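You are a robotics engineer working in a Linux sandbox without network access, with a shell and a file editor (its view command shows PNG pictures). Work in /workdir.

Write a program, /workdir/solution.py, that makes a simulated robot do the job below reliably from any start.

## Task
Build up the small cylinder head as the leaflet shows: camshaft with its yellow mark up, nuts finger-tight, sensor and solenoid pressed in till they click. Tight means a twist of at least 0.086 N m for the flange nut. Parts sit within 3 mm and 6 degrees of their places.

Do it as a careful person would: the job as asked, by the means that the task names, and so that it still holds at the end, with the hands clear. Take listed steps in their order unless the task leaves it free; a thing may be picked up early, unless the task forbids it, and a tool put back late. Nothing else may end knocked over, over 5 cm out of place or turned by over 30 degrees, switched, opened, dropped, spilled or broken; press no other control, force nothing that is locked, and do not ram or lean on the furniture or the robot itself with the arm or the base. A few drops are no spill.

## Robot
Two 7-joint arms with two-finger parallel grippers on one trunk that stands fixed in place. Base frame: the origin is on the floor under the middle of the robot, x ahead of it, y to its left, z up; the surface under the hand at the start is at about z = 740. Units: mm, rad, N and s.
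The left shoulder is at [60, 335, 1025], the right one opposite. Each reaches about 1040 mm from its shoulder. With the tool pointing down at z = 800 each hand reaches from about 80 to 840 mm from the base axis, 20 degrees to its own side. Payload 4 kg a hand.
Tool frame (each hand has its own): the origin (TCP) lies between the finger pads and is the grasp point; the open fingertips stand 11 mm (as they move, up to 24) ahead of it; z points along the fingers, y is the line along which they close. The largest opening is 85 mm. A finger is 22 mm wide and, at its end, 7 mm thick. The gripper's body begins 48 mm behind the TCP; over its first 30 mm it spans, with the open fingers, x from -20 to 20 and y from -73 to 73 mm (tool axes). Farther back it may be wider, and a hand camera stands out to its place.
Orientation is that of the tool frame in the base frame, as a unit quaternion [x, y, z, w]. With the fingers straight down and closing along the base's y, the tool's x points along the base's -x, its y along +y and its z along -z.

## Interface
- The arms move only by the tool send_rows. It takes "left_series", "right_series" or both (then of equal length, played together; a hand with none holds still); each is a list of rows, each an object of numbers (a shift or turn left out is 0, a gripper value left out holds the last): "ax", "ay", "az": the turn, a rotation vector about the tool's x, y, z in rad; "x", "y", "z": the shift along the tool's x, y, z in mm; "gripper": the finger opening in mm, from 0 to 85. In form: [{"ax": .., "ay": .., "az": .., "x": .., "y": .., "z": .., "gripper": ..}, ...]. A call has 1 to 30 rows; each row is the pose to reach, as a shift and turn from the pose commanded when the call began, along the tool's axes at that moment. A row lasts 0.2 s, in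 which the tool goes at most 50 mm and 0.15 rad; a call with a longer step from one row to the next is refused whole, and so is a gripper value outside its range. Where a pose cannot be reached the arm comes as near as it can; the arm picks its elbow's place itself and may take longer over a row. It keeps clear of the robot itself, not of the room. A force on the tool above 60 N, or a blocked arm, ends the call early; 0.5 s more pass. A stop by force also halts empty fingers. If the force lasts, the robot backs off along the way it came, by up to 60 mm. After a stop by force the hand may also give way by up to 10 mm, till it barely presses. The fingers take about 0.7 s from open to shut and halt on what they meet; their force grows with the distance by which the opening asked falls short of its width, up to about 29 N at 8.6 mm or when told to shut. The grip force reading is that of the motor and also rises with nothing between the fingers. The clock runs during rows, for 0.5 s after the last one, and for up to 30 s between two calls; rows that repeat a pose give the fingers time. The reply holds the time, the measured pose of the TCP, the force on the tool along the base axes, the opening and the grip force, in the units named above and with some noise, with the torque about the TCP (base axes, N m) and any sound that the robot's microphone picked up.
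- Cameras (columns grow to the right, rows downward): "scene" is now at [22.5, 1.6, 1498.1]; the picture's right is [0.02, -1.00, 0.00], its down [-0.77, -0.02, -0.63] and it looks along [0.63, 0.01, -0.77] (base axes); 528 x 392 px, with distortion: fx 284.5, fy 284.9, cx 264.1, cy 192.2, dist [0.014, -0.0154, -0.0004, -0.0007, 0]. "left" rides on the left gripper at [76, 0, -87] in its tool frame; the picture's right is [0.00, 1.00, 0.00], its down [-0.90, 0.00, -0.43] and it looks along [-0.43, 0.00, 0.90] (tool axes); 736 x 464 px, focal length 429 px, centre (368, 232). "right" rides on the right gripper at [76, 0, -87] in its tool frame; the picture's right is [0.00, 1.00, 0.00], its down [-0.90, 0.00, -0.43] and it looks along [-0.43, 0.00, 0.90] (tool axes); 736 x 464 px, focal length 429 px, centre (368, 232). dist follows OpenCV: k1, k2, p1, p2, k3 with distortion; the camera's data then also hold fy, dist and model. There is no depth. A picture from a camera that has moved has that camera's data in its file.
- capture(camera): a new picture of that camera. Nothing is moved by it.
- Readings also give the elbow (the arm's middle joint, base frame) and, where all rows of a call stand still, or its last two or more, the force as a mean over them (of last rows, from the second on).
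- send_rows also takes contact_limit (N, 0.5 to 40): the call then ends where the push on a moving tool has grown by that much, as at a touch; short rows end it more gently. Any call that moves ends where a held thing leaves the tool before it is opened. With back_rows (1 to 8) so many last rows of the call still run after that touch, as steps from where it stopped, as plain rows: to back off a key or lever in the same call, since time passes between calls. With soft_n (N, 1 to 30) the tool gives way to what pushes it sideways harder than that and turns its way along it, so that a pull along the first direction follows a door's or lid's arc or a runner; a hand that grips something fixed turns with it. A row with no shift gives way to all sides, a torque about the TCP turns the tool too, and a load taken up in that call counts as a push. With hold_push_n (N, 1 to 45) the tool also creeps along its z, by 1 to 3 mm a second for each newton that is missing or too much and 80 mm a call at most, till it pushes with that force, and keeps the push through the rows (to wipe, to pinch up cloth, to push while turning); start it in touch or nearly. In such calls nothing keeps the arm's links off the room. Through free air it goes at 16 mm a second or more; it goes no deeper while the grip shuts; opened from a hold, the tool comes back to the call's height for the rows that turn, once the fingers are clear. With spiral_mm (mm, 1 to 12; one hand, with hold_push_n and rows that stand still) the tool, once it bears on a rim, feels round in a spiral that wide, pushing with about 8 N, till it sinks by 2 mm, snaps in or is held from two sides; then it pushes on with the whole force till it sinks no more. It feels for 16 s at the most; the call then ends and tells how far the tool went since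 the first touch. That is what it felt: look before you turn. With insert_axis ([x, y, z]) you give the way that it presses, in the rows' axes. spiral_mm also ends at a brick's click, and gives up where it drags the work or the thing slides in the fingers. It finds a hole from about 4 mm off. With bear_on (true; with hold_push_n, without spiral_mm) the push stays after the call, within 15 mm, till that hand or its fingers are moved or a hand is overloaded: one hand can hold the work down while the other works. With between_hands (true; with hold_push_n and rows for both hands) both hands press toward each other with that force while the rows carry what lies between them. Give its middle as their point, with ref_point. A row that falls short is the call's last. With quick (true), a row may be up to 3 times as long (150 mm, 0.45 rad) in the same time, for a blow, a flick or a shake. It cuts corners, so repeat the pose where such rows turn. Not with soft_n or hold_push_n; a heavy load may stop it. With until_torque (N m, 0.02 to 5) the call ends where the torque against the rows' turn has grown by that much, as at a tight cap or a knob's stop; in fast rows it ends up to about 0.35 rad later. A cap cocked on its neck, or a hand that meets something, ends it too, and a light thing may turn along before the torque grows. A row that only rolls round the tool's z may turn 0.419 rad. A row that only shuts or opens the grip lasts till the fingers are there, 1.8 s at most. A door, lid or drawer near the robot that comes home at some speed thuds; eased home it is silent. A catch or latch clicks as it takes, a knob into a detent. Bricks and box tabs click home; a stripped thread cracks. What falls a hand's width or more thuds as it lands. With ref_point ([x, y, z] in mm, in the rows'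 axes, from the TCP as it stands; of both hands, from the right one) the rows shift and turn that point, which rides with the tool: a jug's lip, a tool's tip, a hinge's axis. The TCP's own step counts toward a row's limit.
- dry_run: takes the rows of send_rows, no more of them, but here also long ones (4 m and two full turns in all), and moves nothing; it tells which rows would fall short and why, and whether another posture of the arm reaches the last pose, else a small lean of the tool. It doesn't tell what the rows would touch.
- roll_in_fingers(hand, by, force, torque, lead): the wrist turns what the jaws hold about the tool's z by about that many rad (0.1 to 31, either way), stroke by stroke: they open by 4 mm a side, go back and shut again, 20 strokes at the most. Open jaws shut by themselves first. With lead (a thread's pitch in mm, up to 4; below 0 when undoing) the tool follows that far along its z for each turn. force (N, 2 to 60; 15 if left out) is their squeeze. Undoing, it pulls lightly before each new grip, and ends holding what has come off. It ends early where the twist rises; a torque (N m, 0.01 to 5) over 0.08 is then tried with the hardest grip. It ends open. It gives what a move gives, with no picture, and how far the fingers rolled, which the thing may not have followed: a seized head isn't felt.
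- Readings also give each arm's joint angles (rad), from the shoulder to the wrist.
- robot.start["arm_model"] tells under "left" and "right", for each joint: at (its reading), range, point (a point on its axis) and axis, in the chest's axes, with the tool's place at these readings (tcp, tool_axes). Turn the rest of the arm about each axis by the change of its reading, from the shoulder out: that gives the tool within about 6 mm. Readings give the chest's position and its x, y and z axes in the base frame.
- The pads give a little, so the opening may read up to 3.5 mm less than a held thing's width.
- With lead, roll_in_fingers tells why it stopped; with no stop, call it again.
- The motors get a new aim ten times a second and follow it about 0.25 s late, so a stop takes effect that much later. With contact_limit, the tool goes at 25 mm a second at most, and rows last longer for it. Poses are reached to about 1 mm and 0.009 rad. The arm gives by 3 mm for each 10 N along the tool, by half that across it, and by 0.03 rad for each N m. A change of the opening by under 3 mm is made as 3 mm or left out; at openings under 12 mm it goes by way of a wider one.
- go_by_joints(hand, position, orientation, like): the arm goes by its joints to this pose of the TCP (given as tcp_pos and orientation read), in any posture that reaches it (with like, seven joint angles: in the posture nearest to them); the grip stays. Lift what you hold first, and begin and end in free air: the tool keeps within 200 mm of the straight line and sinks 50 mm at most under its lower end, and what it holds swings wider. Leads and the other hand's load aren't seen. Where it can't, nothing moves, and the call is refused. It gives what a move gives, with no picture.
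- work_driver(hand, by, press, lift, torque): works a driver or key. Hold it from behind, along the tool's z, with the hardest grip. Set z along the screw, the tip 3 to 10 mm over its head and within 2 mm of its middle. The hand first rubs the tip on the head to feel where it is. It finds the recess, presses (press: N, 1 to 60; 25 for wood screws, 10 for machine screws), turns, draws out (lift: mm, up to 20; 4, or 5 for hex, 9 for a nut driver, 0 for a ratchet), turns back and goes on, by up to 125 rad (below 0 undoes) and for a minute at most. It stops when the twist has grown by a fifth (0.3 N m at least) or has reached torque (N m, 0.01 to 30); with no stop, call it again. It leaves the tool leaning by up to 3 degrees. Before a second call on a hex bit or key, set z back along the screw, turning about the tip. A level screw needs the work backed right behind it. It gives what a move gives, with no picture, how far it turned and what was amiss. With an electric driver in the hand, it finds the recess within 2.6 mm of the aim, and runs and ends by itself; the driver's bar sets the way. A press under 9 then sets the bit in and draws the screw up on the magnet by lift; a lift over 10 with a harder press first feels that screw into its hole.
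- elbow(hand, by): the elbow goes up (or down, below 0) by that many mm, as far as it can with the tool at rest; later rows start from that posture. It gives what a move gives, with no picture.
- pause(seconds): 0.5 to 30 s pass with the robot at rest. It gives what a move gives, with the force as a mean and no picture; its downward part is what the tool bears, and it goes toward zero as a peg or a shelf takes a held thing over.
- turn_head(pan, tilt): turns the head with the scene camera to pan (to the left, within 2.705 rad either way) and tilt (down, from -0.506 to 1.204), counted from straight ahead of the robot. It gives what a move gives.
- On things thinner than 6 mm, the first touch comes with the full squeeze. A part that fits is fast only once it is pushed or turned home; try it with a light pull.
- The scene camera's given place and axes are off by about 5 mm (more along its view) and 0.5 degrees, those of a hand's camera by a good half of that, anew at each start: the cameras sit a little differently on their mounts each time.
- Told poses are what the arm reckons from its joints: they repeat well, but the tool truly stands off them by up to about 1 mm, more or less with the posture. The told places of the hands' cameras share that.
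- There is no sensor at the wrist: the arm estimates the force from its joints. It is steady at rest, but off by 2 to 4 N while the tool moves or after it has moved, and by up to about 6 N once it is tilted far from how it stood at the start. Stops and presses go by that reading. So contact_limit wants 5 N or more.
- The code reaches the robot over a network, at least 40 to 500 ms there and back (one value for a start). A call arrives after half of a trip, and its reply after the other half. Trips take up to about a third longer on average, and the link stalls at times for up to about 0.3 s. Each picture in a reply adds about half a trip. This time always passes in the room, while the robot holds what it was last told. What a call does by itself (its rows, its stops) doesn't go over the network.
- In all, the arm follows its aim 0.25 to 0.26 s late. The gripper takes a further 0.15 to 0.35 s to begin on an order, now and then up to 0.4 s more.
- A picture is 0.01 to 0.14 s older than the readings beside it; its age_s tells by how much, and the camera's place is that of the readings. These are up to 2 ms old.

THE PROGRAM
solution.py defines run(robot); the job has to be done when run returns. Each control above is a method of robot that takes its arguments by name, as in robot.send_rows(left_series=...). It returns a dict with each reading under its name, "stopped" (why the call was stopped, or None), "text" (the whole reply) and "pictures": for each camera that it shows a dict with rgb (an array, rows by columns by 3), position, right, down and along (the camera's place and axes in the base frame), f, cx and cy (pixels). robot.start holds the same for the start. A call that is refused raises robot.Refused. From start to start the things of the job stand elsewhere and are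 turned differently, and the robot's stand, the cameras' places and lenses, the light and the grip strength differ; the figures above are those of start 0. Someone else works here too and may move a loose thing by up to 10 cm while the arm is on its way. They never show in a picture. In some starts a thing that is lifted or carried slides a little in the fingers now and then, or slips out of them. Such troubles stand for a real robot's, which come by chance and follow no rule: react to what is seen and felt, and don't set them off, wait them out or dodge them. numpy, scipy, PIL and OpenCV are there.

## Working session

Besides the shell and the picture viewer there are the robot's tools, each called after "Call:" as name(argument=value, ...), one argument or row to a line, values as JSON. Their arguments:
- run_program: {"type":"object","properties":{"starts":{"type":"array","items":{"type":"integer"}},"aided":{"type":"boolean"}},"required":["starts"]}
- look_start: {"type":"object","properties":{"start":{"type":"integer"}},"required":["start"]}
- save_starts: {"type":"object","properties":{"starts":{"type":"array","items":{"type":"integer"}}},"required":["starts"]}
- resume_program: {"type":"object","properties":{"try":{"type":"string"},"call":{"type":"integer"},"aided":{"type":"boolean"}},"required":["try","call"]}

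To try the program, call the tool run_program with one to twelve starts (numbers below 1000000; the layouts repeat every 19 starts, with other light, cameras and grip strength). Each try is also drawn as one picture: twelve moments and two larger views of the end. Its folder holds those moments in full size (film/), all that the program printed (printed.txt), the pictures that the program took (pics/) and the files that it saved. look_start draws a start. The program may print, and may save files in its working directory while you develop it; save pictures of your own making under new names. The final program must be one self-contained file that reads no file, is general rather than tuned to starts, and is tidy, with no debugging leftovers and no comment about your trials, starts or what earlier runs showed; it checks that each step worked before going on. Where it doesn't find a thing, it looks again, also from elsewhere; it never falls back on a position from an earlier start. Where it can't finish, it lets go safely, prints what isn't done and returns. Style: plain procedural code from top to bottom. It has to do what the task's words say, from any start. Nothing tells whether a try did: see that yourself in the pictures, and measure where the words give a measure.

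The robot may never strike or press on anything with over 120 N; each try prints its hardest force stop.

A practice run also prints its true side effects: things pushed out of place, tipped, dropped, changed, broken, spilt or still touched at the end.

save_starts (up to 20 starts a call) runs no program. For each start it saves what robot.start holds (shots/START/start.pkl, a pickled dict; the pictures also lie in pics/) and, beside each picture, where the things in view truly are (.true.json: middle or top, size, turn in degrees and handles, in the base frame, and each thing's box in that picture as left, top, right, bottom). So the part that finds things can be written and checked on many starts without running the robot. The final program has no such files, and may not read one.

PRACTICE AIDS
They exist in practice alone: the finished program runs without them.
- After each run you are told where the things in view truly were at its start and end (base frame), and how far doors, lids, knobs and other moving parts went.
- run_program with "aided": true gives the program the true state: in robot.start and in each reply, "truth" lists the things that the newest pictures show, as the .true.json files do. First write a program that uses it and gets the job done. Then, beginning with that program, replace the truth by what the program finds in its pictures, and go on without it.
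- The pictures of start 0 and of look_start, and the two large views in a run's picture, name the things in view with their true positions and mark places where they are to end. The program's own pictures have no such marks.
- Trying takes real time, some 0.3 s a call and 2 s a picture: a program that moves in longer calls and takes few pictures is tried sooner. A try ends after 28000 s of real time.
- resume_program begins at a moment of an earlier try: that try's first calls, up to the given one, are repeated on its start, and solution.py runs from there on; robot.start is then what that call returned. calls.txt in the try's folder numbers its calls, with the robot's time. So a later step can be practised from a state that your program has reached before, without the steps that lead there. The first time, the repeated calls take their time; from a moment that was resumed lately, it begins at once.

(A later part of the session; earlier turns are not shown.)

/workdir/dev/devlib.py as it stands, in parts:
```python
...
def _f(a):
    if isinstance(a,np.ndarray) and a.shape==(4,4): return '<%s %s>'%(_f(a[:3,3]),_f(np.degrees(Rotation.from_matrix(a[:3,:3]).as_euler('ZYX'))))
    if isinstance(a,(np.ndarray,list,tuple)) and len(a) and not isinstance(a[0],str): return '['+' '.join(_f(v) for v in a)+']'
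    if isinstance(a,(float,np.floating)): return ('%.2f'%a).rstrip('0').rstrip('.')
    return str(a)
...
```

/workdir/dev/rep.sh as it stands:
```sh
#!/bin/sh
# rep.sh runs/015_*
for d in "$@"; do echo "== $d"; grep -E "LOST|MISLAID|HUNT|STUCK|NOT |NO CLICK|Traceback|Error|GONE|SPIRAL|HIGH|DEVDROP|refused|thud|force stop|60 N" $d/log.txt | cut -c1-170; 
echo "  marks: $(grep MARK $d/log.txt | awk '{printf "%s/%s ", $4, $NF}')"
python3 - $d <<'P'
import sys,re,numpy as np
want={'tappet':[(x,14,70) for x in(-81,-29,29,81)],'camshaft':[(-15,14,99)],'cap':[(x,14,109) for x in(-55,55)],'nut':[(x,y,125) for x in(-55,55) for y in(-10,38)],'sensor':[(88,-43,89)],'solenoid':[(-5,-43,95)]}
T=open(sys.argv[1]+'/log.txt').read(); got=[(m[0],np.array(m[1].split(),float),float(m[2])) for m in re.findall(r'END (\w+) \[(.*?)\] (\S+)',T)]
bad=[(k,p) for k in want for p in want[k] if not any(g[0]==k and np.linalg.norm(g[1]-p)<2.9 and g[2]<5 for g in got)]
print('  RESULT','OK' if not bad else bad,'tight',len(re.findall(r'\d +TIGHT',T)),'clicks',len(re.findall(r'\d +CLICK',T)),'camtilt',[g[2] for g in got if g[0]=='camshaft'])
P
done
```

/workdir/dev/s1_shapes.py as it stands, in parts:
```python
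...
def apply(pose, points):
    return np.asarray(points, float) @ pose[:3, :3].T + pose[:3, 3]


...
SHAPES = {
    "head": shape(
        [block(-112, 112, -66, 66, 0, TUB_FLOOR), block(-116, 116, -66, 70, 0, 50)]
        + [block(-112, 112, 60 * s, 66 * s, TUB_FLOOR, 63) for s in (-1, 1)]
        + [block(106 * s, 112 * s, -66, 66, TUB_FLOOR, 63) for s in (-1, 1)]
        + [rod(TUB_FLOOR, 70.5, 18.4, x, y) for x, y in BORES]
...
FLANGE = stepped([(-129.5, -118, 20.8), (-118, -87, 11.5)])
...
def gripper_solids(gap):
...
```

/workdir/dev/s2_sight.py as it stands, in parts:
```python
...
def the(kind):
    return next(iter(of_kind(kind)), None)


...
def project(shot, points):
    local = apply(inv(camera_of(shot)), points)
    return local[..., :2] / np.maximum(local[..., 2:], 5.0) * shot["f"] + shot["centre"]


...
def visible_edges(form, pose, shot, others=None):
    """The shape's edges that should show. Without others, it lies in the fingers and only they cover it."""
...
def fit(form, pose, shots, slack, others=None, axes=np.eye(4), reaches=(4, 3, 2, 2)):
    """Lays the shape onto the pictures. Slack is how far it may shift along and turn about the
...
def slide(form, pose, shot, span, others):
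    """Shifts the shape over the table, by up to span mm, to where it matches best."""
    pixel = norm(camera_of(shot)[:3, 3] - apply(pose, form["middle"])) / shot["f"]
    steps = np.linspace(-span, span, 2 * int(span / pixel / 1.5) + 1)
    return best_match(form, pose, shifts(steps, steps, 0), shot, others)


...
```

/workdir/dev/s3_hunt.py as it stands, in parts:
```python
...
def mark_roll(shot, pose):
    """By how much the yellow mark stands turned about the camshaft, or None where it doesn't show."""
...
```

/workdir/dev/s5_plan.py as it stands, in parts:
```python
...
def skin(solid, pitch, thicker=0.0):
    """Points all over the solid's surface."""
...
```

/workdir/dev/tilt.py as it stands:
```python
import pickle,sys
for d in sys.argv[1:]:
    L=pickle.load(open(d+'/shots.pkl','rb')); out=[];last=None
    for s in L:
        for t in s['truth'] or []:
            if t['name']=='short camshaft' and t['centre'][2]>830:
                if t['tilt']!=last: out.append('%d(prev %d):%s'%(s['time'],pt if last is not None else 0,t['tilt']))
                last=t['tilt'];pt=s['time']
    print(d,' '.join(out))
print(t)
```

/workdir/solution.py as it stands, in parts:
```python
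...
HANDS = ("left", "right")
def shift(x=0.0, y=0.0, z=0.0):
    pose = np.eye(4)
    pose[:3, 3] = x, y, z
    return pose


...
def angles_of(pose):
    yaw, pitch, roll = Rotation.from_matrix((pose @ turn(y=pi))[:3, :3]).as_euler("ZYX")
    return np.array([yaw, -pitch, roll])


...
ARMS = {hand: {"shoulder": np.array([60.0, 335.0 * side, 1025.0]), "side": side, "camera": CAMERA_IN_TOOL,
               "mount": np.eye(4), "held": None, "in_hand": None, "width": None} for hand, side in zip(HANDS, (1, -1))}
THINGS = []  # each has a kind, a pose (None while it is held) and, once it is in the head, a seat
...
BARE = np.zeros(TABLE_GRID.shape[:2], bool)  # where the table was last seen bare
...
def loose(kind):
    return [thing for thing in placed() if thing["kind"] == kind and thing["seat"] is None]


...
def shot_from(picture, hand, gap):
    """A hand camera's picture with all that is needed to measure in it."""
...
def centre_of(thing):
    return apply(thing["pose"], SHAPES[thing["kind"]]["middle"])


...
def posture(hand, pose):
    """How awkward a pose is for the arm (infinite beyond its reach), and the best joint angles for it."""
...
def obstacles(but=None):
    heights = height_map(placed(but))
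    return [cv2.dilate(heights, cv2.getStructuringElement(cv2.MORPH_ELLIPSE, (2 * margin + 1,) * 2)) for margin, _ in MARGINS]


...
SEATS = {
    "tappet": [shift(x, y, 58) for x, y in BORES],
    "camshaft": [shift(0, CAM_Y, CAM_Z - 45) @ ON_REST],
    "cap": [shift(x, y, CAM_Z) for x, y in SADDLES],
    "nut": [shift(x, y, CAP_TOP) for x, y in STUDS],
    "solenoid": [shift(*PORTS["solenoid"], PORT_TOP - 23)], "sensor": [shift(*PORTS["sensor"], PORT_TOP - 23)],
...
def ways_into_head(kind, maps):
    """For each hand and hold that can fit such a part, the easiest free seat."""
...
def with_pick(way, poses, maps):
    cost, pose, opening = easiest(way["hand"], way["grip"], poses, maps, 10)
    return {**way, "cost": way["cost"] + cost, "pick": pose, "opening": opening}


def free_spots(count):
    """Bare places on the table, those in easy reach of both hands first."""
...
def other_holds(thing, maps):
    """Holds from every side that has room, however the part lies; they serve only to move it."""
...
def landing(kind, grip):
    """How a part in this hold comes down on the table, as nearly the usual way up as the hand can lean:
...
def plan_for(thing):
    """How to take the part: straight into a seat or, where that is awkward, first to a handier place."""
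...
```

```bash
cd /workdir; dev/rep.sh runs/015_* | grep -v "marks:" | cut -c1-150
```

```text
== runs/015_start100
  RESULT OK tight 4 clicks 2 camtilt [1.0]
== runs/015_start101
 311.8    HIGH CARRY
 323.2    reply right stopped (right hand): the held thing left the tool | heard: thud p=[478.8 130.5 971.7] F=[0.8 -0.5 -0.8] T=[0.17 0.01 -0.15] gap
 323.2 LOST tappet p=[478.8 130.5 971.7] F=[0.8 -0.5 -0.8] T=[0.17 0.01 -0.15] gap=0.0 gf=28.3 j7=0.707
 324.2 MISLAID tappet [478.94 130.52 945.17]
 387.0    HUNT tappet [495.28 105.11 815.41] 76 4 -> [454.02 90.27 810] [0 0 -1] 0.5 true [454 91 810] tilt 180
 466.8 MISLAID tappet [530.13 -109.79 756.81]
 514.1    HUNT tappet [539.63 -110.31 752] 21 4 -> [539.42 -110.66 755.24] [1 0.01 0.02] 0.48 true [539 -111 755] tilt 90
 576.9 MISLAID tappet [399.68 -39.83 756.31]
 626.3    HUNT tappet [396.99 -41.15 751.98] 21 4 -> [397.38 -40.92 752] [-0 -0 1] 0.58 true [397 -41 752] tilt 0
 683.1 LOST tappet p=[479.4 132 857] F=[1.1 -0.2 3.7] T=[0 -0.03 0.06] gap=0.0 gf=30.6 j7=0.798
 684.1 MISLAID tappet [479.58 132.01 830.68]
 740.3    HUNT tappet [495.64 105.11 814.78] 76 4 -> [475.82 132.04 818.68] [-0.3 0 0.95] 0.56 true [476 132 818] tilt 18
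 789.8 LOST tappet p=[474.3 123.6 883.6] F=[0.1 -1.3 -0.2] T=[0.3 -0.04 0.09] gap=0.0 gf=30.6 j7=0.813
 790.8 MISLAID tappet [475.93 132.22 857.46]
 790.8 NOT TAKEN
 846.6    HUNT tappet [495.64 105.11 814.78] 76 4 -> [509.19 100.93 810] [0 0 -1] 0.52 true [509 102 810] tilt 180
 876.9    refused True 0 it found no way there; nothing moved
 876.9    refused True 110 it found no way there; nothing moved
 876.9    refused True 200 it found no way there; nothing moved
 876.9    refused False 0 it found no way there; nothing moved
 876.9    refused False 110 it found no way there; nothing moved
 876.9    refused False 200 it found no way there; nothing moved
 915.7 MISLAID tappet [350.18 -90.24 756.8]
 966.9    HUNT tappet [352.06 -92.63 752] 21 4 -> [352.22 -93.04 755.1] [0.97 -0.26 -0.01] 0.45 true [352 -93 755] tilt 90
1031.9 MISLAID tappet [400.24 -40.33 752.47]
1081.2    HUNT tappet [400.26 -40.89 752] 21 4 -> [400.98 -40.75 752] [-0 -0 1] 0.56 true [401 -41 752] tilt 0
1127.7 LOST tappet p=[400.5 -40.9 806.9] F=[2.2 0.1 -1.2] T=[-0.08 0.28 -0.05] gap=0.0 gf=31.0 j7=-1.442
1128.8 MISLAID tappet [400.65 -40.79 779.37]
1128.8 NOT TAKEN
1188.3    HUNT tappet [398.65 -28.92 751.99] 21 4 -> [398.93 -29.22 752] [-0 0 1] 0.58 true [399 -29 752] tilt 0
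1377.7    HIGH CARRY
2766.2 LOST sensor p=[451 314.6 831] F=[-1.4 1.9 -1.9] T=[-0.37 -0.33 0.01] gap=0.0 gf=30.1 j7=2.227
2767.3 MISLAID sensor [447.11 313.36 801.9]
2819.3    HUNT sensor [402.22 328.62 752.29] 21 4 -> [401.96 328.8 752.31] [-0.99 -0.13 -0.05] 0.57 true [402 329 752] tilt 93
  RESULT OK tight 4 clicks 2 camtilt [2.0]
== runs/015_start102
 279.3    SPIRAL proud tappet 0.37
1463.4 MISLAID nut [430.8 -50.06 746.34]
1519.9    HUNT nut [430.87 -49.91 745.99] 21 4 -> [430.17 -50.05 746] [-0 0 1] 0.66 true [430 -50 746] tilt 0
  RESULT OK tight 4 clicks 2 camtilt [2.0]
== runs/015_start104
 275.2 MISLAID tappet [470.03 -0.14 752.05]
 325.8    HUNT tappet [470.19 0.11 751.96] 21 4 -> [470.14 -0.2 752] [-0 0 1] 0.64 true [470 0 752] tilt 0
 458.9    HIGH CARRY
 462.6    refused True 0 it found no way there; nothing moved
 462.6    refused True 110 it found no way there; nothing moved
 462.6    refused True 200 it found no way there; nothing moved
 462.6    refused False 0 it found no way there; nothing moved
 462.6    refused False 110 it found no way there; nothing moved
 480.4 NOT PLACED
 480.4    HIGH CARRY
 483.8    refused True 0 it found no way there; nothing moved
 483.8    refused True 110 it found no way there; nothing moved
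 483.8    refused True 200 it found no way there; nothing moved
 498.5 MISLAID tappet [730.86 90.21 751.41]
 553.5    HUNT tappet [731.9 90.19 752.05] 21 4 -> [731.17 89.98 752] [-0 0 1] 0.63 true [731 90 752] tilt 0
  RESULT OK tight 4 clicks 2 camtilt [1.0]
== runs/015_start105
 329.2    SPIRAL proud tappet -0.24
  RESULT [('tappet', (-29, 14, 70))] tight 4 clicks 2 camtilt [0.0]
== runs/015_start106
1554.8    refused True 0 it found no way there; nothing moved
1554.8    refused True 110 it found no way there; nothing moved
1554.8    refused True 200 it found no way there; nothing moved
1577.6    HIGH CARRY
  RESULT OK tight 4 clicks 2 camtilt [1.0]
== runs/015_start107
 323.5 MISLAID tappet [469.81 -9.89 752.36]
 370.2    HUNT tappet [468.99 -10.08 751.96] 21 4 -> [469.62 -10.05 752] [-0 0 1] 0.65 true [470 -10 752] tilt 0
1511.4 MISLAID nut [479.84 259.61 746.13]
1561.7    HUNT nut [479.37 259.66 745.98] 21 4 -> [479.18 259.52 746] [-0 -0 1] 0.63 true [479 259 746] tilt 0
1868.4    HIGH CARRY
  RESULT OK tight 4 clicks 2 camtilt [1.0]
== runs/015_start110
 132.4 NOT TAKEN
 192.5 GONE tappet [366.87 142.46 752.01]
  RESULT OK tight 4 clicks 2 camtilt [2.0]
== runs/015_start112
 473.4 MISLAID cap [380.75 59.4 750.03]
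 517.6    HUNT cap [381.41 60.17 749.89] 21 4 -> [381.62 59.37 749.8] [0 0 1] 0.76 true [381 60 750] tilt 0
1433.1 MISLAID nut [379.99 -20.96 745.9]
1474.8    HUNT nut [379.6 -21.2 745.99] 21 4 -> [379.16 -21.16 746] [-0 -0 1] 0.72 true [380 -21 746] tilt 0
  RESULT [('tappet', (-81, 14, 70))] tight 4 clicks 2 camtilt [1.0]
== runs/015_start113
 407.0    HIGH CARRY
 511.5    SPIRAL proud cap -0.01
 913.9 LOST nut p=[521.5 -75.2 860.1] F=[0.1 0 1.5] T=[0.12 -0.04 0.04] gap=0.0 gf=27.4 j7=-0.379
 915.0 MISLAID nut [521.18 -75.38 838.7]
 958.0    HUNT nut [535.55 -65.78 745.98] 21 4 -> [535.56 -66.57 748.06] [-0.98 -0.21 -0.07] 0.43 true [536 -66 747] tilt 90
1022.5 MISLAID nut [589.84 -159.43 753.06]
1072.9    HUNT nut [588.63 -158.52 745.99] 21 4 -> [588.73 -158.54 747.62] [0 0 1] 0.71 true [589 -159 746] tilt 0
1432.7 NOT TAKEN
1477.2 LOST nut p=[521.6 -84.1 812.8] F=[-0.5 -0.2 0.1] T=[-0.04 -0.09 -0.15] gap=0.0 gf=27.1 j7=-1.672
1478.2 MISLAID nut [522.61 -87.11 789.95]
1478.2 NOT TAKEN
1528.9    HUNT nut [500.31 -24.14 745.99] 21 4 -> [501.33 -25.17 748.35] [0.03 -1 -0.02] 0.43 true [501 -25 748] tilt 90
1599.4 MISLAID nut [430.77 109.85 745.79]
1654.4    HUNT nut [433.65 111.76 745.99] 21 4 -> [433.34 111.44 746] [-0 0 1] 0.6 true [433 112 746] tilt 0
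1959.5 STUCK there is no way to take the nut
  RESULT [('nut', (55, 38, 125)), ('sensor', (88, -43, 89)), ('solenoid', (-5, -43, 95))] tight 3 clicks 0 camtilt [0.0]
== runs/015_start114
 152.9 LOST tappet p=[559 -481.1 803.3] F=[0.8 0.7 -1.8] T=[-0.12 0.1 0.01] gap=0.0 gf=22.7 j7=0.023
 153.7 MISLAID tappet [558.76 -480.7 776.46]
 153.7 NOT TAKEN
 190.6    HUNT tappet [557.92 -477.59 752.02] 21 4 -> [558.45 -477.39 752] [-0 0 1] 0.59 true [559 -478 752] tilt 0
 341.7 MISLAID tappet [460.1 -99.62 752.08]
 385.5    HUNT tappet [459.8 -99.87 751.98] 21 4 -> [460.12 -99.72 752] [-0 0 1] 0.57 true [460 -100 752] tilt 0
 589.8    SPIRAL proud cap -1.82
1506.3 MISLAID nut [440.65 -69.84 745.91]
1552.0    HUNT nut [441.39 -69.77 745.98] 21 4 -> [441.58 -68.91 746] [-0 -0 1] 0.68 true [441 -70 746] tilt 0
  RESULT OK tight 4 clicks 2 camtilt [0.0]
== runs/015_start206
 180.9 LOST tappet p=[541.1 -289.9 812.7] F=[0.7 -0.3 1.3] T=[0.05 0.2 -0.13] gap=0.0 gf=26.0 j7=1.677
 181.8 MISLAID tappet [541 -290.64 785.29]
 228.2    HUNT tappet [581.19 -274.39 751.82] 21 4 -> [581.94 -273.56 752] [0 0 -1] 0.61 true [582 -273 752] tilt 180
 290.4 MISLAID tappet [370.45 50.09 757.2]
 343.6    HUNT tappet [373.87 48.23 752] 21 4 -> [374.2 48.49 755.22] [0.97 0.26 0.02] 0.49 true [374 49 755] tilt 90
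 412.8 MISLAID tappet [409.86 -109.17 756.21]
 458.9    HUNT tappet [411.93 -112.09 751.99] 21 4 -> [412.06 -111.72 752] [0 0 1] 0.64 true [412 -111 752] tilt 0
2105.1    HIGH CARRY
  RESULT OK tight 4 clicks 2 camtilt [2.0]
```

```bash
cd /workdir; grep END runs/015_start105/log.txt | grep tappet; grep "inspect tappet" runs/015_start105/log.txt; awk '$1>1400 && $1<1470 || $1>1900' runs/015_start113/log.txt | grep -v "settled" | cut -c1-230; grep "things" runs/015_start113/log.txt | head -8 | cut -c1-300; ls runs/015_start113/pics | tail -4
```

```text
2078.1 END tappet [28 14 70] 0
2078.1 END tappet [80 14 70] 0
2078.1 END tappet [-82 15 71] 0
 158.2    inspect tappet 1 [0.02 -0 -0.41] 0.65 true [636 110 810] tilt 0
 216.5    inspect tappet 1 [0.02 0.06 -0.27] 0.38 true [526 115 810] tilt 0
 261.5    inspect tappet 1 [-0.04 0.06 1.48] 0.74 true [526 115 810] tilt 0
 332.9    inspect tappet 1 [-0.04 -0.16 2.73] 0.31 true [474 116 810] tilt 0
 377.5    inspect tappet 1 [0.08 -0.09 -0.1] 0.67 true [474 116 810] tilt 0
 441.5    inspect tappet 1 [0.04 0.06 -0.46] 0.48 true [584 112 810] tilt 0
1404.8       shot 92 right
1404.8    things sta[710 -198]0.49 nut[523 -88]0.54
1404.8 PLAN nut 4.96 left seat
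1423.1       shot 93 left
1423.1    hover [-0.06 -0.08 0.1] <[-0.03 -0.1 0.1] [-8.63 -0 0.01]> 0.81
1429.6    reply left stopped in row 6 (left hand): the force on the tool changed by as much as was asked |  p=[521.9 -87.9 784.2] F=[-3.5 0.8 -1.7] T=[-0.06 -0.27 -0.09] gap=20.0 gf=0.1 j7=-1.496
1429.6    felt <[-0.43 -0.35 -16.51] [-0.45 0.26 0.52]> p=[521.9 -87.9 784.2] F=[-3.5 0.8 -1.7] T=[-0.06 -0.27 -0.09] gap=20.0 gf=0.1 j7=-1.496
1432.7 NOT TAKEN
1453.6       shot 94 right
1453.6    things sta[710 -198]0.51 nut[523 -88]0.56
1453.6 PLAN nut 6.46 right <[430 70 740] [0 0 0]> 14 [113.87 14.32 -0] [0 0]
1463.8       shot 95 right
1463.8    hover [-0.4 1.09 0.05] <[-0.76 0.87 0.05] [-5.89 -0 0]> 0.82
1918.6    reply left the twist at the wrist rose to the torque asked for | fingers rolled: 4.259 | strokes: 4 p=[588.7 135.8 886.7] F=[-1.2 2.3 -2.1] T=[-0.4 0.13 -0.15] gap=21.2 gf=0.1 j7=0.281
1918.6    rolled -0.24 [0.19 0.02 -0.71]
1920.1    TIGHT
1923.2       shot 113 left
1923.2    head <[0.5 -0.34 0.31] [0.06 0.02 -0.02]> 0.76
1923.2    inspect nut 1 [-0.04 -0.01 0.79] 0.62 true [588 136 865] tilt 0
1932.6       shot 114 left
1932.6    MARK left -7.89 0.49 [-0.68 0.71 0.03] true [549 74 838] tilt 8
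1945.6    felt <[-0.12 0.26 0.17] [-0.39 0.16 0.02]> p=[552.4 82.2 853.7] F=[-2.7 -0.2 0.2] T=[-0.17 -0.33 -0.27] gap=36.7 gf=0.0 j7=1.124
1948.4    shut p=[552.2 82.3 853.6] F=[-2.7 0.3 -0.3] T=[-0.03 -0.13 -0.17] gap=23.6 gf=34.2 j7=1.133
1959.5       shot 115 left
1959.5    MARK left -0.09 0.57 [-0.38 0.72 0.01] true [549 74 839] tilt 0
1959.5 STUCK there is no way to take the nut
1971.5       shot 116 left
1971.5    things
1971.5 END tappet [81 14 69] 0
1971.5 END tappet [-29 16 69] 0
1971.5 END tappet [29 15 69] 0
1971.5 END tappet [-81 15 69] 0
1971.5 END camshaft [-15 15 98] 0
1971.5 END cap [-56 15 108] 0
1971.5 END cap [55 16 108] 0
1971.5 END nut [-55 -9 124] 0
1971.5 END nut [-55 39 124] 0
1971.5 END nut [55 -9 124] 0
1971.5 END sensor [106 -121 11] 93
1971.5 END solenoid [-374 -45 11] 92
  18.8    things hea[566 87]0.81
  45.4    things sen[710 161]0.53 nut[630 274]0.33 nut[654 293]0.32
  53.0    things cap[489 327]0.72 cap[501 465]0.69
  86.4    things sta[710 -198]0.62 sol[526 -291]0.45 tap[504 -377]0.69 tap[672 -324]0.59 tap[502 -178]0.49 nut[618 -96]0.81 nut[635 -131]0.78 nut[836 -284]0.74
  94.1    things sol[522 -290]0.41 tap[561 -156]0.75 tap[501 -179]0.72 tap[503 -377]0.72 nut[526 -86]0.42
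 100.8    things sta[709 -198]0.58 tap[672 -324]0.69 tap[562 -156]0.68 tap[502 -178]0.59 nut[525 -88]0.76 nut[636 -132]0.70 nut[619 -97]0.69
 108.0    things sol[523 -290]0.41 tap[501 -179]0.77 tap[561 -156]0.77 tap[503 -377]0.67 nut[524 -89]0.71
 115.0    things sta[710 -198]0.37 sol[526 -290]0.45 tap[672 -324]0.66 tap[504 -377]0.50 nut[836 -284]0.69 nut[635 -134]0.39 nut[620 -99]0.36
696_left.json
696_left.png
700_left.json
700_left.png
```

```bash
cd /workdir; dev/rep.sh runs/015_* | grep  "marks:"; cat > dev/tests/state.py <<'E'
import sys,pickle,numpy as np,json,glob
sys.path.insert(0,'/workdir')
import solution as S
from solution import *
from PIL import Image
def load(run,n):
    L=pickle.load(open('/workdir/runs/%s/shots.pkl'%run,'rb')); s=L[n]
    THINGS[:]=s['things']
    for t in THINGS:
        if t['seat'] is not None: t['seat']=min(SEATS[t['kind']],key=lambda q:norm(q-t['seat']))
    for h in HANDS: ARMS[h].update(s['arms'][h])
    BARE[:]=np.unpackbits(s['bare'])[:BARE.size].reshape(BARE.shape)
    return s
def pic(run,n):
    F=sorted(f for f in glob.glob('/workdir/runs/%s/pics/*.png'%run) if not f.split('/')[-1].startswith('000'))
    F.sort(key=lambda f:int(f.split('/')[-1].split('_')[0])); return F[n]
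def shot(run,n):
    s=load(run,n); f=pic(run,n); j=json.load(open(f[:-3]+'json')); j['rgb']=np.array(Image.open(f).convert('RGB'))
    return shot_from(j,s['hand'],s['gap'])
E
cd dev/tests; python3 - <<'E'
from state import *
load('015_start113',115)
for t in THINGS: print(t['kind'],centre_of(t).round(),round(t['score'],2),t['fallen'],t['seat'] is not None)
t=loose('nut')[0]
maps=obstacles(t); ways=ways_into_head('nut',maps); print([(w['hand'],w['cost']) for w in ways])
H=other_holds(t,maps); print(len(H))
for g in H: 
    tool=t['pose']@g['tool']; c=posture('right',shift(z=10)@tool)[0]
    if c<9: print(np.degrees(angles_of(tool)).round(),g['width'],round(g['cost'],1),round(c,1),with_pick({'hand':'right','grip':g,'cost':0},[t['pose']],maps)['cost'],landing('nut',g)[1:]); break
print(plan_for(t)['cost'], free_spots(6))
print(pic('015_start113',115))
E
```

```text
  marks: 0.76/0 0.77/0 0.68/0 1.02/0 1.15/1 1.62/1 2.16/2 0.03/1 -0.21/1 -0.17/1 
  marks: -1.06/0 -0.71/0 -0.71/0 -1.37/1 -1.81/1 -0.14/1 0.26/1 0.73/1 0.62/2 0.57/2 
  marks: 1.36/1 1.25/1 1.44/1 -1.16/2 -2.19/3 -0.11/1 -0.84/1 -1.58/2 -1.61/2 -1.72/2 
  marks: -0.91/0 -0.89/0 -1.04/0 -5.47/5 -1.25/0 -1.43/1 -1.73/1 0.04/1 0.61/1 0.42/1 0.57/1 
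  marks: -0.74/0 -0.81/0 -0.71/0 -1.24/1 -1.88/1 0.04/1 0.78/1 -0.87/0 -0.67/0 -0.7/0 
  marks: 0.98/0 1.08/0 1.23/0 1.02/0 1.55/1 1.85/1 0.26/0 -0.28/1 -0.23/1 -0.48/1 
  marks: -0.57/0 -1.1/0 -0.74/0 -1.23/0 -3.45/1 2.25/3 0.34/1 1.11/2 2.67/3 -0.18/1 0.13/1 0.23/1 
  marks: -0.5/0 -0.45/0 -0.6/0 -0.47/1 -0.45/1 -2.73/2 0.07/1 0.81/2 1/2 1.09/2 
  marks: 1.24/0 0.99/0 1.32/0 1.45/1 1.7/1 2.04/1 -0.05/1 -0.12/1 -0.35/1 -0.66/1 
  marks: -0.4/0 -0.56/0 -0.79/0 -1.3/1 -1.75/1 0.61/1 -7.89/8 -0.09/0 
  marks: 4.79/5 -0.08/0 -0.06/0 0.05/0 0.15/0 0.3/0 1.92/2 0.03/0 -0.25/0 -0.06/0 0.18/0 
  marks: 1.05/3 -1.73/3 -1.22/2 -1.29/2 -2.02/3 -0.43/1 -0.6/2 -1.12/2 -1.13/2 -1.16/2 -1.12/2 
head [565.  85. 804.] 0.81 False False
leaflet [917.   9. 849.] 0.98 False False
sensor [710. 162. 752.] 0.63 False False
tappet [535.   9. 811.] 0.63 False True
tappet [547.  60. 811.] 0.65 False True
solenoid [ 526. -291.  752.] 0.55 False False
tappet [560. 116. 811.] 0.6 False True
tappet [571. 167. 811.] 0.65 False True
camshaft [550.  74. 840.] 0.51 False True
rest [616. 367. 763.] 0.51 False False
cap [541.  34. 850.] 0.84 False True
cap [565. 142. 850.] 0.84 False True
nut [564.  29. 866.] 0.52 False True
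nut [517.  40. 866.] 0.71 True True
nut [501. -25. 748.] 0.43 True False
stand [ 710. -197.  755.] 0.45 False False
nut [589. 136. 866.] 0.6 True True
[('left', np.float64(2.000557481391736)), ('right', np.float64(3.051234431887689))]
0
inf [array([ 500., -160.,  740.]), array([ 590., -160.,  740.]), array([440., 190., 740.]), array([700., -50., 740.]), array([ 460., -100.,  740.]), array([430.,  30., 740.])]
/workdir/runs/015_start113/pics/696_left.png
```

```bash
cd /workdir; python3 dev/tilt.py runs/015_start{104,113,107,206} | cut -c1-300 | head -4; awk '$1>1700 && $1<1921' runs/015_start113/log.txt | grep -v "settled\|shot" | cut -c1-200; grep -n "MARK" runs/015_start104/log.txt | sed -n 3,4p
```

```text
runs/015_start104 653(prev 0):0 1065(prev 854):5 1100(prev 1072):0 1346(prev 1142):1
runs/015_start113 422(prev 0):0 869(prev 651):1 1453(prev 1423):7 1923(prev 1705):8 1959(prev 1932):0
runs/015_start107 478(prev 0):0 1130(prev 925):1 1173(prev 1137):3 1198(prev 1173):1 1458(prev 1255):2 1801(prev 1597):3 1831(prev 1806):1
runs/015_start206 666(prev 0):4 670(prev 666):2 683(prev 670):3 788(prev 752):2 1106(prev 898):3 1143(prev 1117):1 1382(prev 1178):2
1701.3    held <[-0.02 0 -0.03] [0.02 0.01 -0.01]> 0.71 <[0.03 0 -0.11] [0.02 -0 -0.01]> 0.71
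1701.3    head <[0.01 -1.23 -0.29] [0.13 0.06 0.01]> 0.78
1705.7    held <[0.06 0.01 -0.02] [0.01 0.22 -0]> 0.69 <[0.03 0.01 0] [0.01 0.17 -0]> 0.69
1705.7    head <[-0.18 0.02 0.13] [-0.03 0.04 0]> 0.78
1712.6    reply left stopped in row 6 (left hand): the force on the tool changed by as much as was asked |  p=[588.7 136.4 894.7] F=[-3.4 0.2 -1.7] T=[-0.03 -0.45 -0.08] gap=12.8 gf=33.5 j7=1.833
1712.6    felt <[-0.12 0.32 -3.33] [-0.39 -0.3 0.21]> p=[588.7 136.4 894.7] F=[-3.4 0.2 -1.7] T=[-0.03 -0.45 -0.08] gap=12.8 gf=33.5 j7=1.833
1712.6    proud nut 7.33
1715.2    first turn 1.02 [0.1 -0.6 -0.6] p=[588.8 135.8 894.1] F=[-6 4.3 4.5] T=[-0.52 -0.33 -0.33] gap=12.8 gf=33.6 j7=2.697
1718.2    felt <[0.06 0.02 6.9] [-0 0 0]> p=[588.8 135.8 894.2] F=[-3.4 2.1 -9.6] T=[-0.54 -0.48 -0.32] gap=12.8 gf=33.5 j7=2.698
1734.8    felt <[0.28 0.02 -0.09] [0 0 0]> p=[588.3 135.6 894.6] F=[-3.2 1.1 -0.9] T=[-0.24 -0.49 -0.4] gap=23.2 gf=0.1 j7=1.789
1807.5    reply left None | fingers rolled: 16.93 | strokes: 6 p=[588.4 135.9 890.4] F=[-3.6 1.7 -1.6] T=[-0.28 -0.3 -0.44] gap=21.2 gf=0.1 j7=2.806
1807.5    rolled 3.73 [-0.11 0.12 2.99]
1808.8    felt <[0.24 0.24 -0.16] [0 0.17 0.27]> p=[588.4 136.1 891.3] F=[-4.7 0 -0.7] T=[-0.03 -0.72 -0.22] gap=21.2 gf=0.1 j7=2.819
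1880.1    reply left None | fingers rolled: 15.708 | strokes: 6 p=[588.3 135.8 887.5] F=[-3.3 1.4 -2.5] T=[-0.21 -0.28 -0.31] gap=21.2 gf=0.1 j7=2.8
1880.1    rolled 0.61 [-0.21 0.02 0.09]
1881.3    felt <[0.2 -0.08 0.61] [0.11 0.09 0.14]> p=[588.3 135.8 887.4] F=[-2.7 1.1 -3.2] T=[-0.29 -0.38 -0.26] gap=21.2 gf=0.1 j7=2.805
1918.6    reply left the twist at the wrist rose to the torque asked for | fingers rolled: 4.259 | strokes: 4 p=[588.7 135.8 886.7] F=[-1.2 2.3 -2.1] T=[-0.4 0.13 -0.15] gap=21.2 gf=0.1 j7=0.281
1918.6    rolled -0.24 [0.19 0.02 -0.71]
1920.1    TIGHT
265: 813.7    MARK left -1.04 0.5 [0.08 0.08 0.07] true [491 224 839] tilt 0
308:1072.4    MARK left -5.47 0.51 [-0.1 -0.51 0.08] true [491 224 839] tilt 5
```

```bash
cd /workdir/dev/tests; python3 - <<'E'
from state import *
sh=shot('015_start113',93); print(pic('015_start113',93))
tool=sh['tool']; print(S._f(tool), np.degrees(angles_of(tool)))
tool=tool.copy(); tool[:3,3]=[521.9,-87.9,784.2]
for k in ('camshaft','head'):
    t=the(k)
    for s in SHAPES[k]['solids'][:2]:
        p=apply(inv(tool)@t['pose'],skin(s,2)); print(k,p.min(0).round(),p.max(0).round())
        for g in gripper_solids(20):
            d=norm(np.maximum(np.abs(p-g['middle'])-g['half'],0),axis=1)
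            if d.min()<22: print('   ',g['middle'],g['half'],d.min().round(1),p[d.argmin()].round())
E
```

```text
/workdir/runs/015_start113/pics/535_left.png
<[521.46 -86.79 837.4] [40.07 0.11 -179.69]> [-1.39930389e+02  1.09316161e-01 -3.11709994e-01]
camshaft [ 20. -62. -76.] [ 54. -22. -34.]
    [  0.   0. -74.] [20. 42. 26.] 7.4 [ 26. -47. -73.]
    [  80.5    0.  -100. ] [20.5 17.  20. ] 21.2 [ 50. -30. -67.]
    [  0.         -26.5        -26.77635741] [14.  16.5  9. ] 12.1 [ 25. -48. -38.]
    [  0.         -18.5        -23.77635741] [19.   8.5 12. ] 17.2 [ 33. -37. -34.]
    [  0.         -37.66666667 -65.8881787 ] [19.         27.66666667 30.1118213 ] 0.6 [ 20. -55. -56.]
camshaft [ 34. -73. -67.] [ 73. -36. -44.]
    [  0.   0. -74.] [20. 42. 26.] 18.9 [ 35. -53. -60.]
    [  0.         -37.66666667 -65.8881787 ] [19.         27.66666667 30.1118213 ] 15.4 [ 34. -54. -55.]
head [  15. -224.  -15.] [274.  16.  44.]
head [  10. -230.   -7.] [277.  18.  44.]
```

```bash
cd /workdir; awk '$1>845 && $1<1075' runs/015_start104/log.txt | grep -v "settled\|shot" | cut -c1-200; echo; awk '$1>425 && $1<500' runs/015_start104/log.txt | grep -v "settled\|shot" | cut -c1-300; echo;  awk '$1>1129 && $1<1200' runs/015_start107/log.txt | grep -v "settled" | cut -c1-200
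```

```text
 845.4    held <[-0.2 -0.03 -0.07] [0.02 0.09 -0.01]> 0.68 <[0.02 -0.03 -0.4] [0.02 0.07 -0.01]> 0.71
 845.4    bring over 2.03 27
 845.4    carry 16 [550 160] top 0 worst 0
 850.4    held <[0.02 -0 -0.05] [0.02 0.03 -0.01]> 0.72 <[0.05 -0 -0.12] [0.02 -0.02 -0.01]> 0.72
 850.4    head <[-0.23 -0.59 -0.42] [-0.08 0.01 -0.02]> 0.75
 854.6    held <[-0.03 0 -0.03] [0.03 -0.23 -0.01]> 0.7 <[-0.01 0 -0.06] [0.03 -0.22 -0.01]> 0.7
 854.6    head <[-0.21 -0.14 -0.09] [-0.01 0 -0.01]> 0.73
 857.9    reply left stopped in row 4 (left hand): the force on the tool changed by as much as was asked |  p=[521.9 188.7 896.3] F=[0 1.8 0.6] T=[-0.18 -0.24 0.13] gap=12.9 gf=36.4 j7=1.422
 857.9    felt <[-0.53 -0.07 -6.19] [-0.05 0.1 -0.13]> p=[521.9 188.7 896.3] F=[0 1.8 0.6] T=[-0.18 -0.24 0.13] gap=12.9 gf=36.4 j7=1.422
 857.9    proud nut 10.19
 861.1    first turn 1.43 [-0.4 -0.5 -2.7] p=[521.5 188.2 893.6] F=[-0.2 1.5 4.4] T=[-0.23 -0.12 0.26] gap=12.9 gf=36.8 j7=2.527
 864.0    reply left stopped in row 10 (left hand): the force on the tool changed by as much as was asked |  p=[521.5 188.3 893.6] F=[-0.1 0.9 -1] T=[-0.21 -0.15 0.23] gap=12.9 gf=36.8 j7=2.525
 864.0    felt <[0.05 0.11 7] [-0.11 -0 -0]> p=[521.5 188.3 893.6] F=[-0.1 0.9 -1] T=[-0.21 -0.15 0.23] gap=12.9 gf=36.8 j7=2.525
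 879.3    felt <[0.46 0.39 0.56] [-0 0.06 -0.15]> p=[521.2 188.2 893.1] F=[-0.9 1 0.6] T=[-0.1 -0.14 0.13] gap=23.0 gf=0.0 j7=1.759
 939.1    reply left None | fingers rolled: 14.137 | strokes: 6 p=[521.2 188.4 890.4] F=[1.1 0.2 0.1] T=[-0.12 0.14 0.04] gap=21.1 gf=0.0 j7=3.054
 939.1    rolled 4.29 [-0.6 0.15 3.84]
 940.3    felt <[-0.32 0.39 -0.85] [0 0.17 0.19]> p=[522.3 188.3 891.7] F=[-0.8 0.9 0.1] T=[-0.29 -0.17 0.09] gap=21.1 gf=0.0 j7=3.016
1011.6    reply left None | fingers rolled: 15.708 | strokes: 6 p=[521.3 188.2 888.2] F=[0.6 0.9 -0.8] T=[-0.05 -0.01 0.06] gap=21.1 gf=0.0 j7=3.028
1011.6    rolled 1.16 [-0.5 -0.05 1.64]
1012.8    felt <[-0.03 0.39 0.42] [-0 -0.12 -0.3]> p=[522.1 188.5 887.3] F=[-0.7 1 1.3] T=[-0.05 -0.23 0.1] gap=21.1 gf=0.0 j7=2.993
1061.5    reply left the twist at the wrist rose to the torque asked for | fingers rolled: 6.528 | strokes: 5 p=[521.6 187.6 886.2] F=[0.6 1.4 -0.5] T=[-0.13 -0.02 0.13] gap=19.9 gf=0.1 j7=0.826
1061.5    rolled -0.14 [-0.2 -0.65 -0.36]
1062.9    TIGHT
1065.9    head <[0.3 0.19 -0.11] [0.25 -0.01 -0]> 0.78
1065.9    inspect nut 1 [-0.08 -0.06 0.19] 0.73 true [521 188 865] tilt 0
1072.4    MARK left -5.47 0.51 [-0.1 -0.51 0.08] true [491 224 839] tilt 5

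 445.5    hover [0.05 -0.12 0.17] <[0.05 -0.12 0.17] [-0 -0.01 -0.02]> 0.73
 452.2    felt <[-0.57 -0.47 0] [-0.01 -0.06 0.45]> p=[803.3 0.5 763.9] F=[-1.6 0.4 2.7] T=[0.18 0.01 0.33] gap=44.5 gf=0.1 j7=2.693
 456.3    shut p=[803.6 -0.1 764.8] F=[-2 0.3 2.7] T=[0.25 -0.05 0.34] gap=29.6 gf=36.8 j7=2.677
 458.9    bring over 0.13 44
 458.9    HIGH CARRY
 462.6    refused True 0 it found no way there; nothing moved
 462.6    refused True 110 it found no way there; nothing moved
 462.6    refused True 200 it found no way there; nothing moved
 462.6    refused False 0 it found no way there; nothing moved
 462.6    refused False 110 it found no way there; nothing moved
 480.4    reply left None | left hand out of reach, approached as far as the arm can: row 9 (row 9: joint 3, 7 at its end (1 is at the shoulder); short by 22.0 mm and 0.017 rad) p=[440.9 58.8 840.8] F=[-1.7 -0.5 4.1] T=[-0.03 0.33 0.13] gap=29.6 gf=36.9 j7=-3.053
 480.4 NOT PLACED
 480.4    bring over 0 44
 480.4    HIGH CARRY
 483.8    refused True 0 it found no way there; nothing moved
 483.8    refused True 110 it found no way there; nothing moved
 483.8    refused True 200 it found no way there; nothing moved
 494.9    felt <[1.19 -0.2 -0.74] [-0.01 0.16 -0]> p=[720.6 89.2 764.1] F=[-2.4 -1.2 6.4] T=[0.15 0.43 0.36] gap=29.6 gf=36.6 j7=-3.026
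 498.5 MISLAID tappet [730.86 90.21 751.41]

1130.9       shot 75 right
1130.9    head <[0.12 0.12 -0.06] [0.11 0.01 -0.01]> 0.75
1130.9    inspect nut 1 [0.01 0.08 1.19] 0.63 true [613 34 865] tilt 0
1137.6       shot 76 right
1137.6    MARK right -3.45 0.55 [-0.37 0.78 0.05] true [597 78 839] tilt 1
1161.1    felt <[0.24 0.59 0.24] [0.2 0.09 0.08]> p=[596.7 86.6 853.2] F=[-0.8 -0.5 0.8] T=[0.21 -0.17 0.18] gap=36.8 gf=0.2 j7=1.08
1163.6    shut p=[597.7 86.8 853.5] F=[-0.6 -1.1 0.1] T=[0.33 -0.26 -0.06] gap=23.9 gf=39.4 j7=1.073
1173.3       shot 77 left
1173.3    MARK left 2.25 0.5 [0.38 0.72 -0.01] true [597 78 839] tilt 3
1184.8    felt <[-0.47 -0.25 0.48] [0.04 -0.09 0.39]> p=[599 86.9 853] F=[0.5 0.5 0] T=[-0.05 -0.1 -0.05] gap=37.3 gf=0.0 j7=1.147
1188.8    shut p=[599.3 86.3 853.5] F=[0.8 -0.6 -1.2] T=[0.17 -0.22 0.03] gap=23.7 gf=39.7 j7=1.147
1198.3       shot 78 left
1198.3    MARK left 0.34 0.48 [0.66 0.61 0.01] true [597 78 839] tilt 1
```

```bash
cd /workdir; grep -n "dry_run" runs/015_start107/calls.txt | tail -8 | cut -c1-400; for s in 101 106 107 113 206; do grep -B6 -A3 "HIGH CARRY" runs/015_start$s/log.txt | grep -v "settled\|shot\|held\| head" | cut -c1-190; done
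```

```text
503:503 1500.1 s dry_run
543:543 1592.6 s dry_run
610:610 1869.3 s dry_run
611:611 1869.6 s dry_run
612:612 1869.8 s dry_run
613:613 1870.1 s dry_run
658:658 1968.5 s dry_run
682:682 2022.2 s dry_run
 304.4    felt <[0.06 1.01 0.78] [-0 -0.16 -0.15]> p=[468 -435.9 778.4] F=[0 0.4 -0.3] T=[0.04 -0.03 -0.06] gap=44.0 gf=0.1 j7=-1.765
 309.1    shut p=[469.2 -435.8 779.1] F=[-0.2 -1.1 0] T=[0.19 -0.1 -0.02] gap=30.1 gf=38.1 j7=-1.78
 311.8    bring over 2.85 44
 311.8    HIGH CARRY
 323.2 LOST tappet p=[478.8 130.5 971.7] F=[0.8 -0.5 -0.8] T=[0.17 0.01 -0.15] gap=0.0 gf=28.3 j7=0.707
 324.2 MISLAID tappet [478.94 130.52 945.17]
--
1371.2    felt <[-0.34 -0.03 0.46] [0.17 -0.09 -0.24]> p=[511.9 407.4 798.5] F=[1.4 -1 0.1] T=[-0.03 0.15 0.08] gap=36.9 gf=0.1 j7=-1.897
1375.0    shut p=[511.9 408.9 799.1] F=[0.8 -2.2 0.3] T=[0.23 0 -0.09] gap=23.6 gf=37.8 j7=-1.897
1377.7    bring over 0.47 38
1377.7    HIGH CARRY
1572.1    felt <[-0.02 -0.35 -0.17] [0.15 0.05 0.59]> p=[280.8 -107 765.5] F=[-3.8 3.3 -2.1] T=[-0.44 -0.56 -0.41] gap=36.8 gf=0.0 j7=-2.635
1575.2    shut p=[280.8 -107.5 766.2] F=[-2.9 3.8 -2.3] T=[-0.53 -0.42 -0.49] gap=23.5 gf=40.0 j7=-2.646
1577.6    bring over 0.74 38
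1577.6    HIGH CARRY
1862.0    felt <[-0.05 0.29 0.44] [0.14 0.05 -0.35]> p=[417.9 32.9 765.6] F=[0.2 0.1 -2.6] T=[0.21 0.28 0.06] gap=36.8 gf=0.1 j7=2.354
1865.8    shut p=[417.8 33 765.1] F=[0 -1 -3.3] T=[0.04 0.3 -0.04] gap=23.9 gf=39.8 j7=2.361
1868.4    bring over 1.82 31
1868.4    HIGH CARRY
 402.6    felt <[-0.19 0.1 0.22] [0.22 -0.11 0.09]> p=[615.3 372.1 799.2] F=[-3 -0.9 -1.7] T=[0.21 -0.49 -0.07] gap=37.3 gf=0.0 j7=-1.908
 404.3    shut p=[615.5 372.2 799.7] F=[-2.9 -0.8 -1.5] T=[0.22 -0.49 -0.08] gap=23.6 gf=34.3 j7=-1.908
 407.0    bring over 0.43 38
 407.0    HIGH CARRY
2092.2    hover [-0.23 -0.33 -0.01] <[0.02 0.08 -0.39] [-0.01 0.12 -0.15]> 0.67
2098.7    felt <[0.87 0.26 0.13] [0.34 0.18 -0.33]> p=[527 -229.2 767.3] F=[-0.4 -0.4 0.6] T=[0.02 -0.05 -0.08] gap=39.6 gf=0.1 j7=-2.192
2102.5    shut p=[527.5 -228.3 767.3] F=[-0.5 -0.4 1] T=[0.05 -0.07 -0.09] gap=24.4 gf=32.5 j7=-2.192
2105.1    bring over 0.41 38
2105.1    HIGH CARRY
2126.0    felt <[-0.87 0.69 -2.25] [-0.07 -0.07 -0.09]> p=[441 -275.8 767.6] F=[-0.4 -2 4.1] T=[0.21 0.09 -0.26] gap=24.4 gf=32.9 j7=0.442
2137.9    things sen[441 -277]0.63
```

```bash
cd /workdir/dev/tests; cat > m1.py <<'E'
from state import *
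import re
out=[]
for run,n in (('015_start107',76),('015_start107',77),('015_start206',None),('015_start106',None),('015_start112',None),('015_start104',None)):
    if n is None:
        T=open('/workdir/runs/%s/log.txt'%run).read(); n=int(re.findall(r'shot (\d+) \w+\n.*MARK',T)[0])
    sh=shot(run,n); cam=the('camshaft')
    pose = slide(FLANGE, cam["pose"], sh, 2, [])[0]
    pose, score = fit(FLANGE, pose, [sh], (2, 2, 0.5, 0.002, 0.002, 0.004), [])
    print(run,n,np.degrees(mark_roll(sh,pose)),score)
    c=project(sh,apply(pose,[0,0,-112])).astype(int); im=np.array(Image.open(pic(run,n)).convert('RGB'))
    x0,y0=max(0,c[0]-75),max(0,c[1]-75); K=3
    crop=cv2.resize(im[y0:y0+150,x0:x0+150],None,fx=K,fy=K,interpolation=cv2.INTER_CUBIC)
    for p in project(sh,apply(pose,visible_edges(FLANGE,pose,sh,[])[:,:3])): cv2.circle(crop,tuple(np.round((p-[x0,y0]+.5)*K-.5).astype(int).tolist()),1,(0,255,0),-1)
    out.append(crop)
Image.fromarray(np.vstack([np.hstack(out[:3]),np.hstack(out[3:])])).save('/tmp/m1.png')
E
python3 m1.py
```

```text
015_start107 76 -3.4493739947790605 0.5486724451809718
015_start107 77 2.251544666777272 0.4996496814805225
015_start206 63 1.0518867384694923 0.538160912699411
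015_start106 43 0.9788904115724272 0.3926279447468016
015_start112 41 1.241206354443828 0.4350182392694724
015_start104 56 -0.9141051530298966 0.5318766003868561
```

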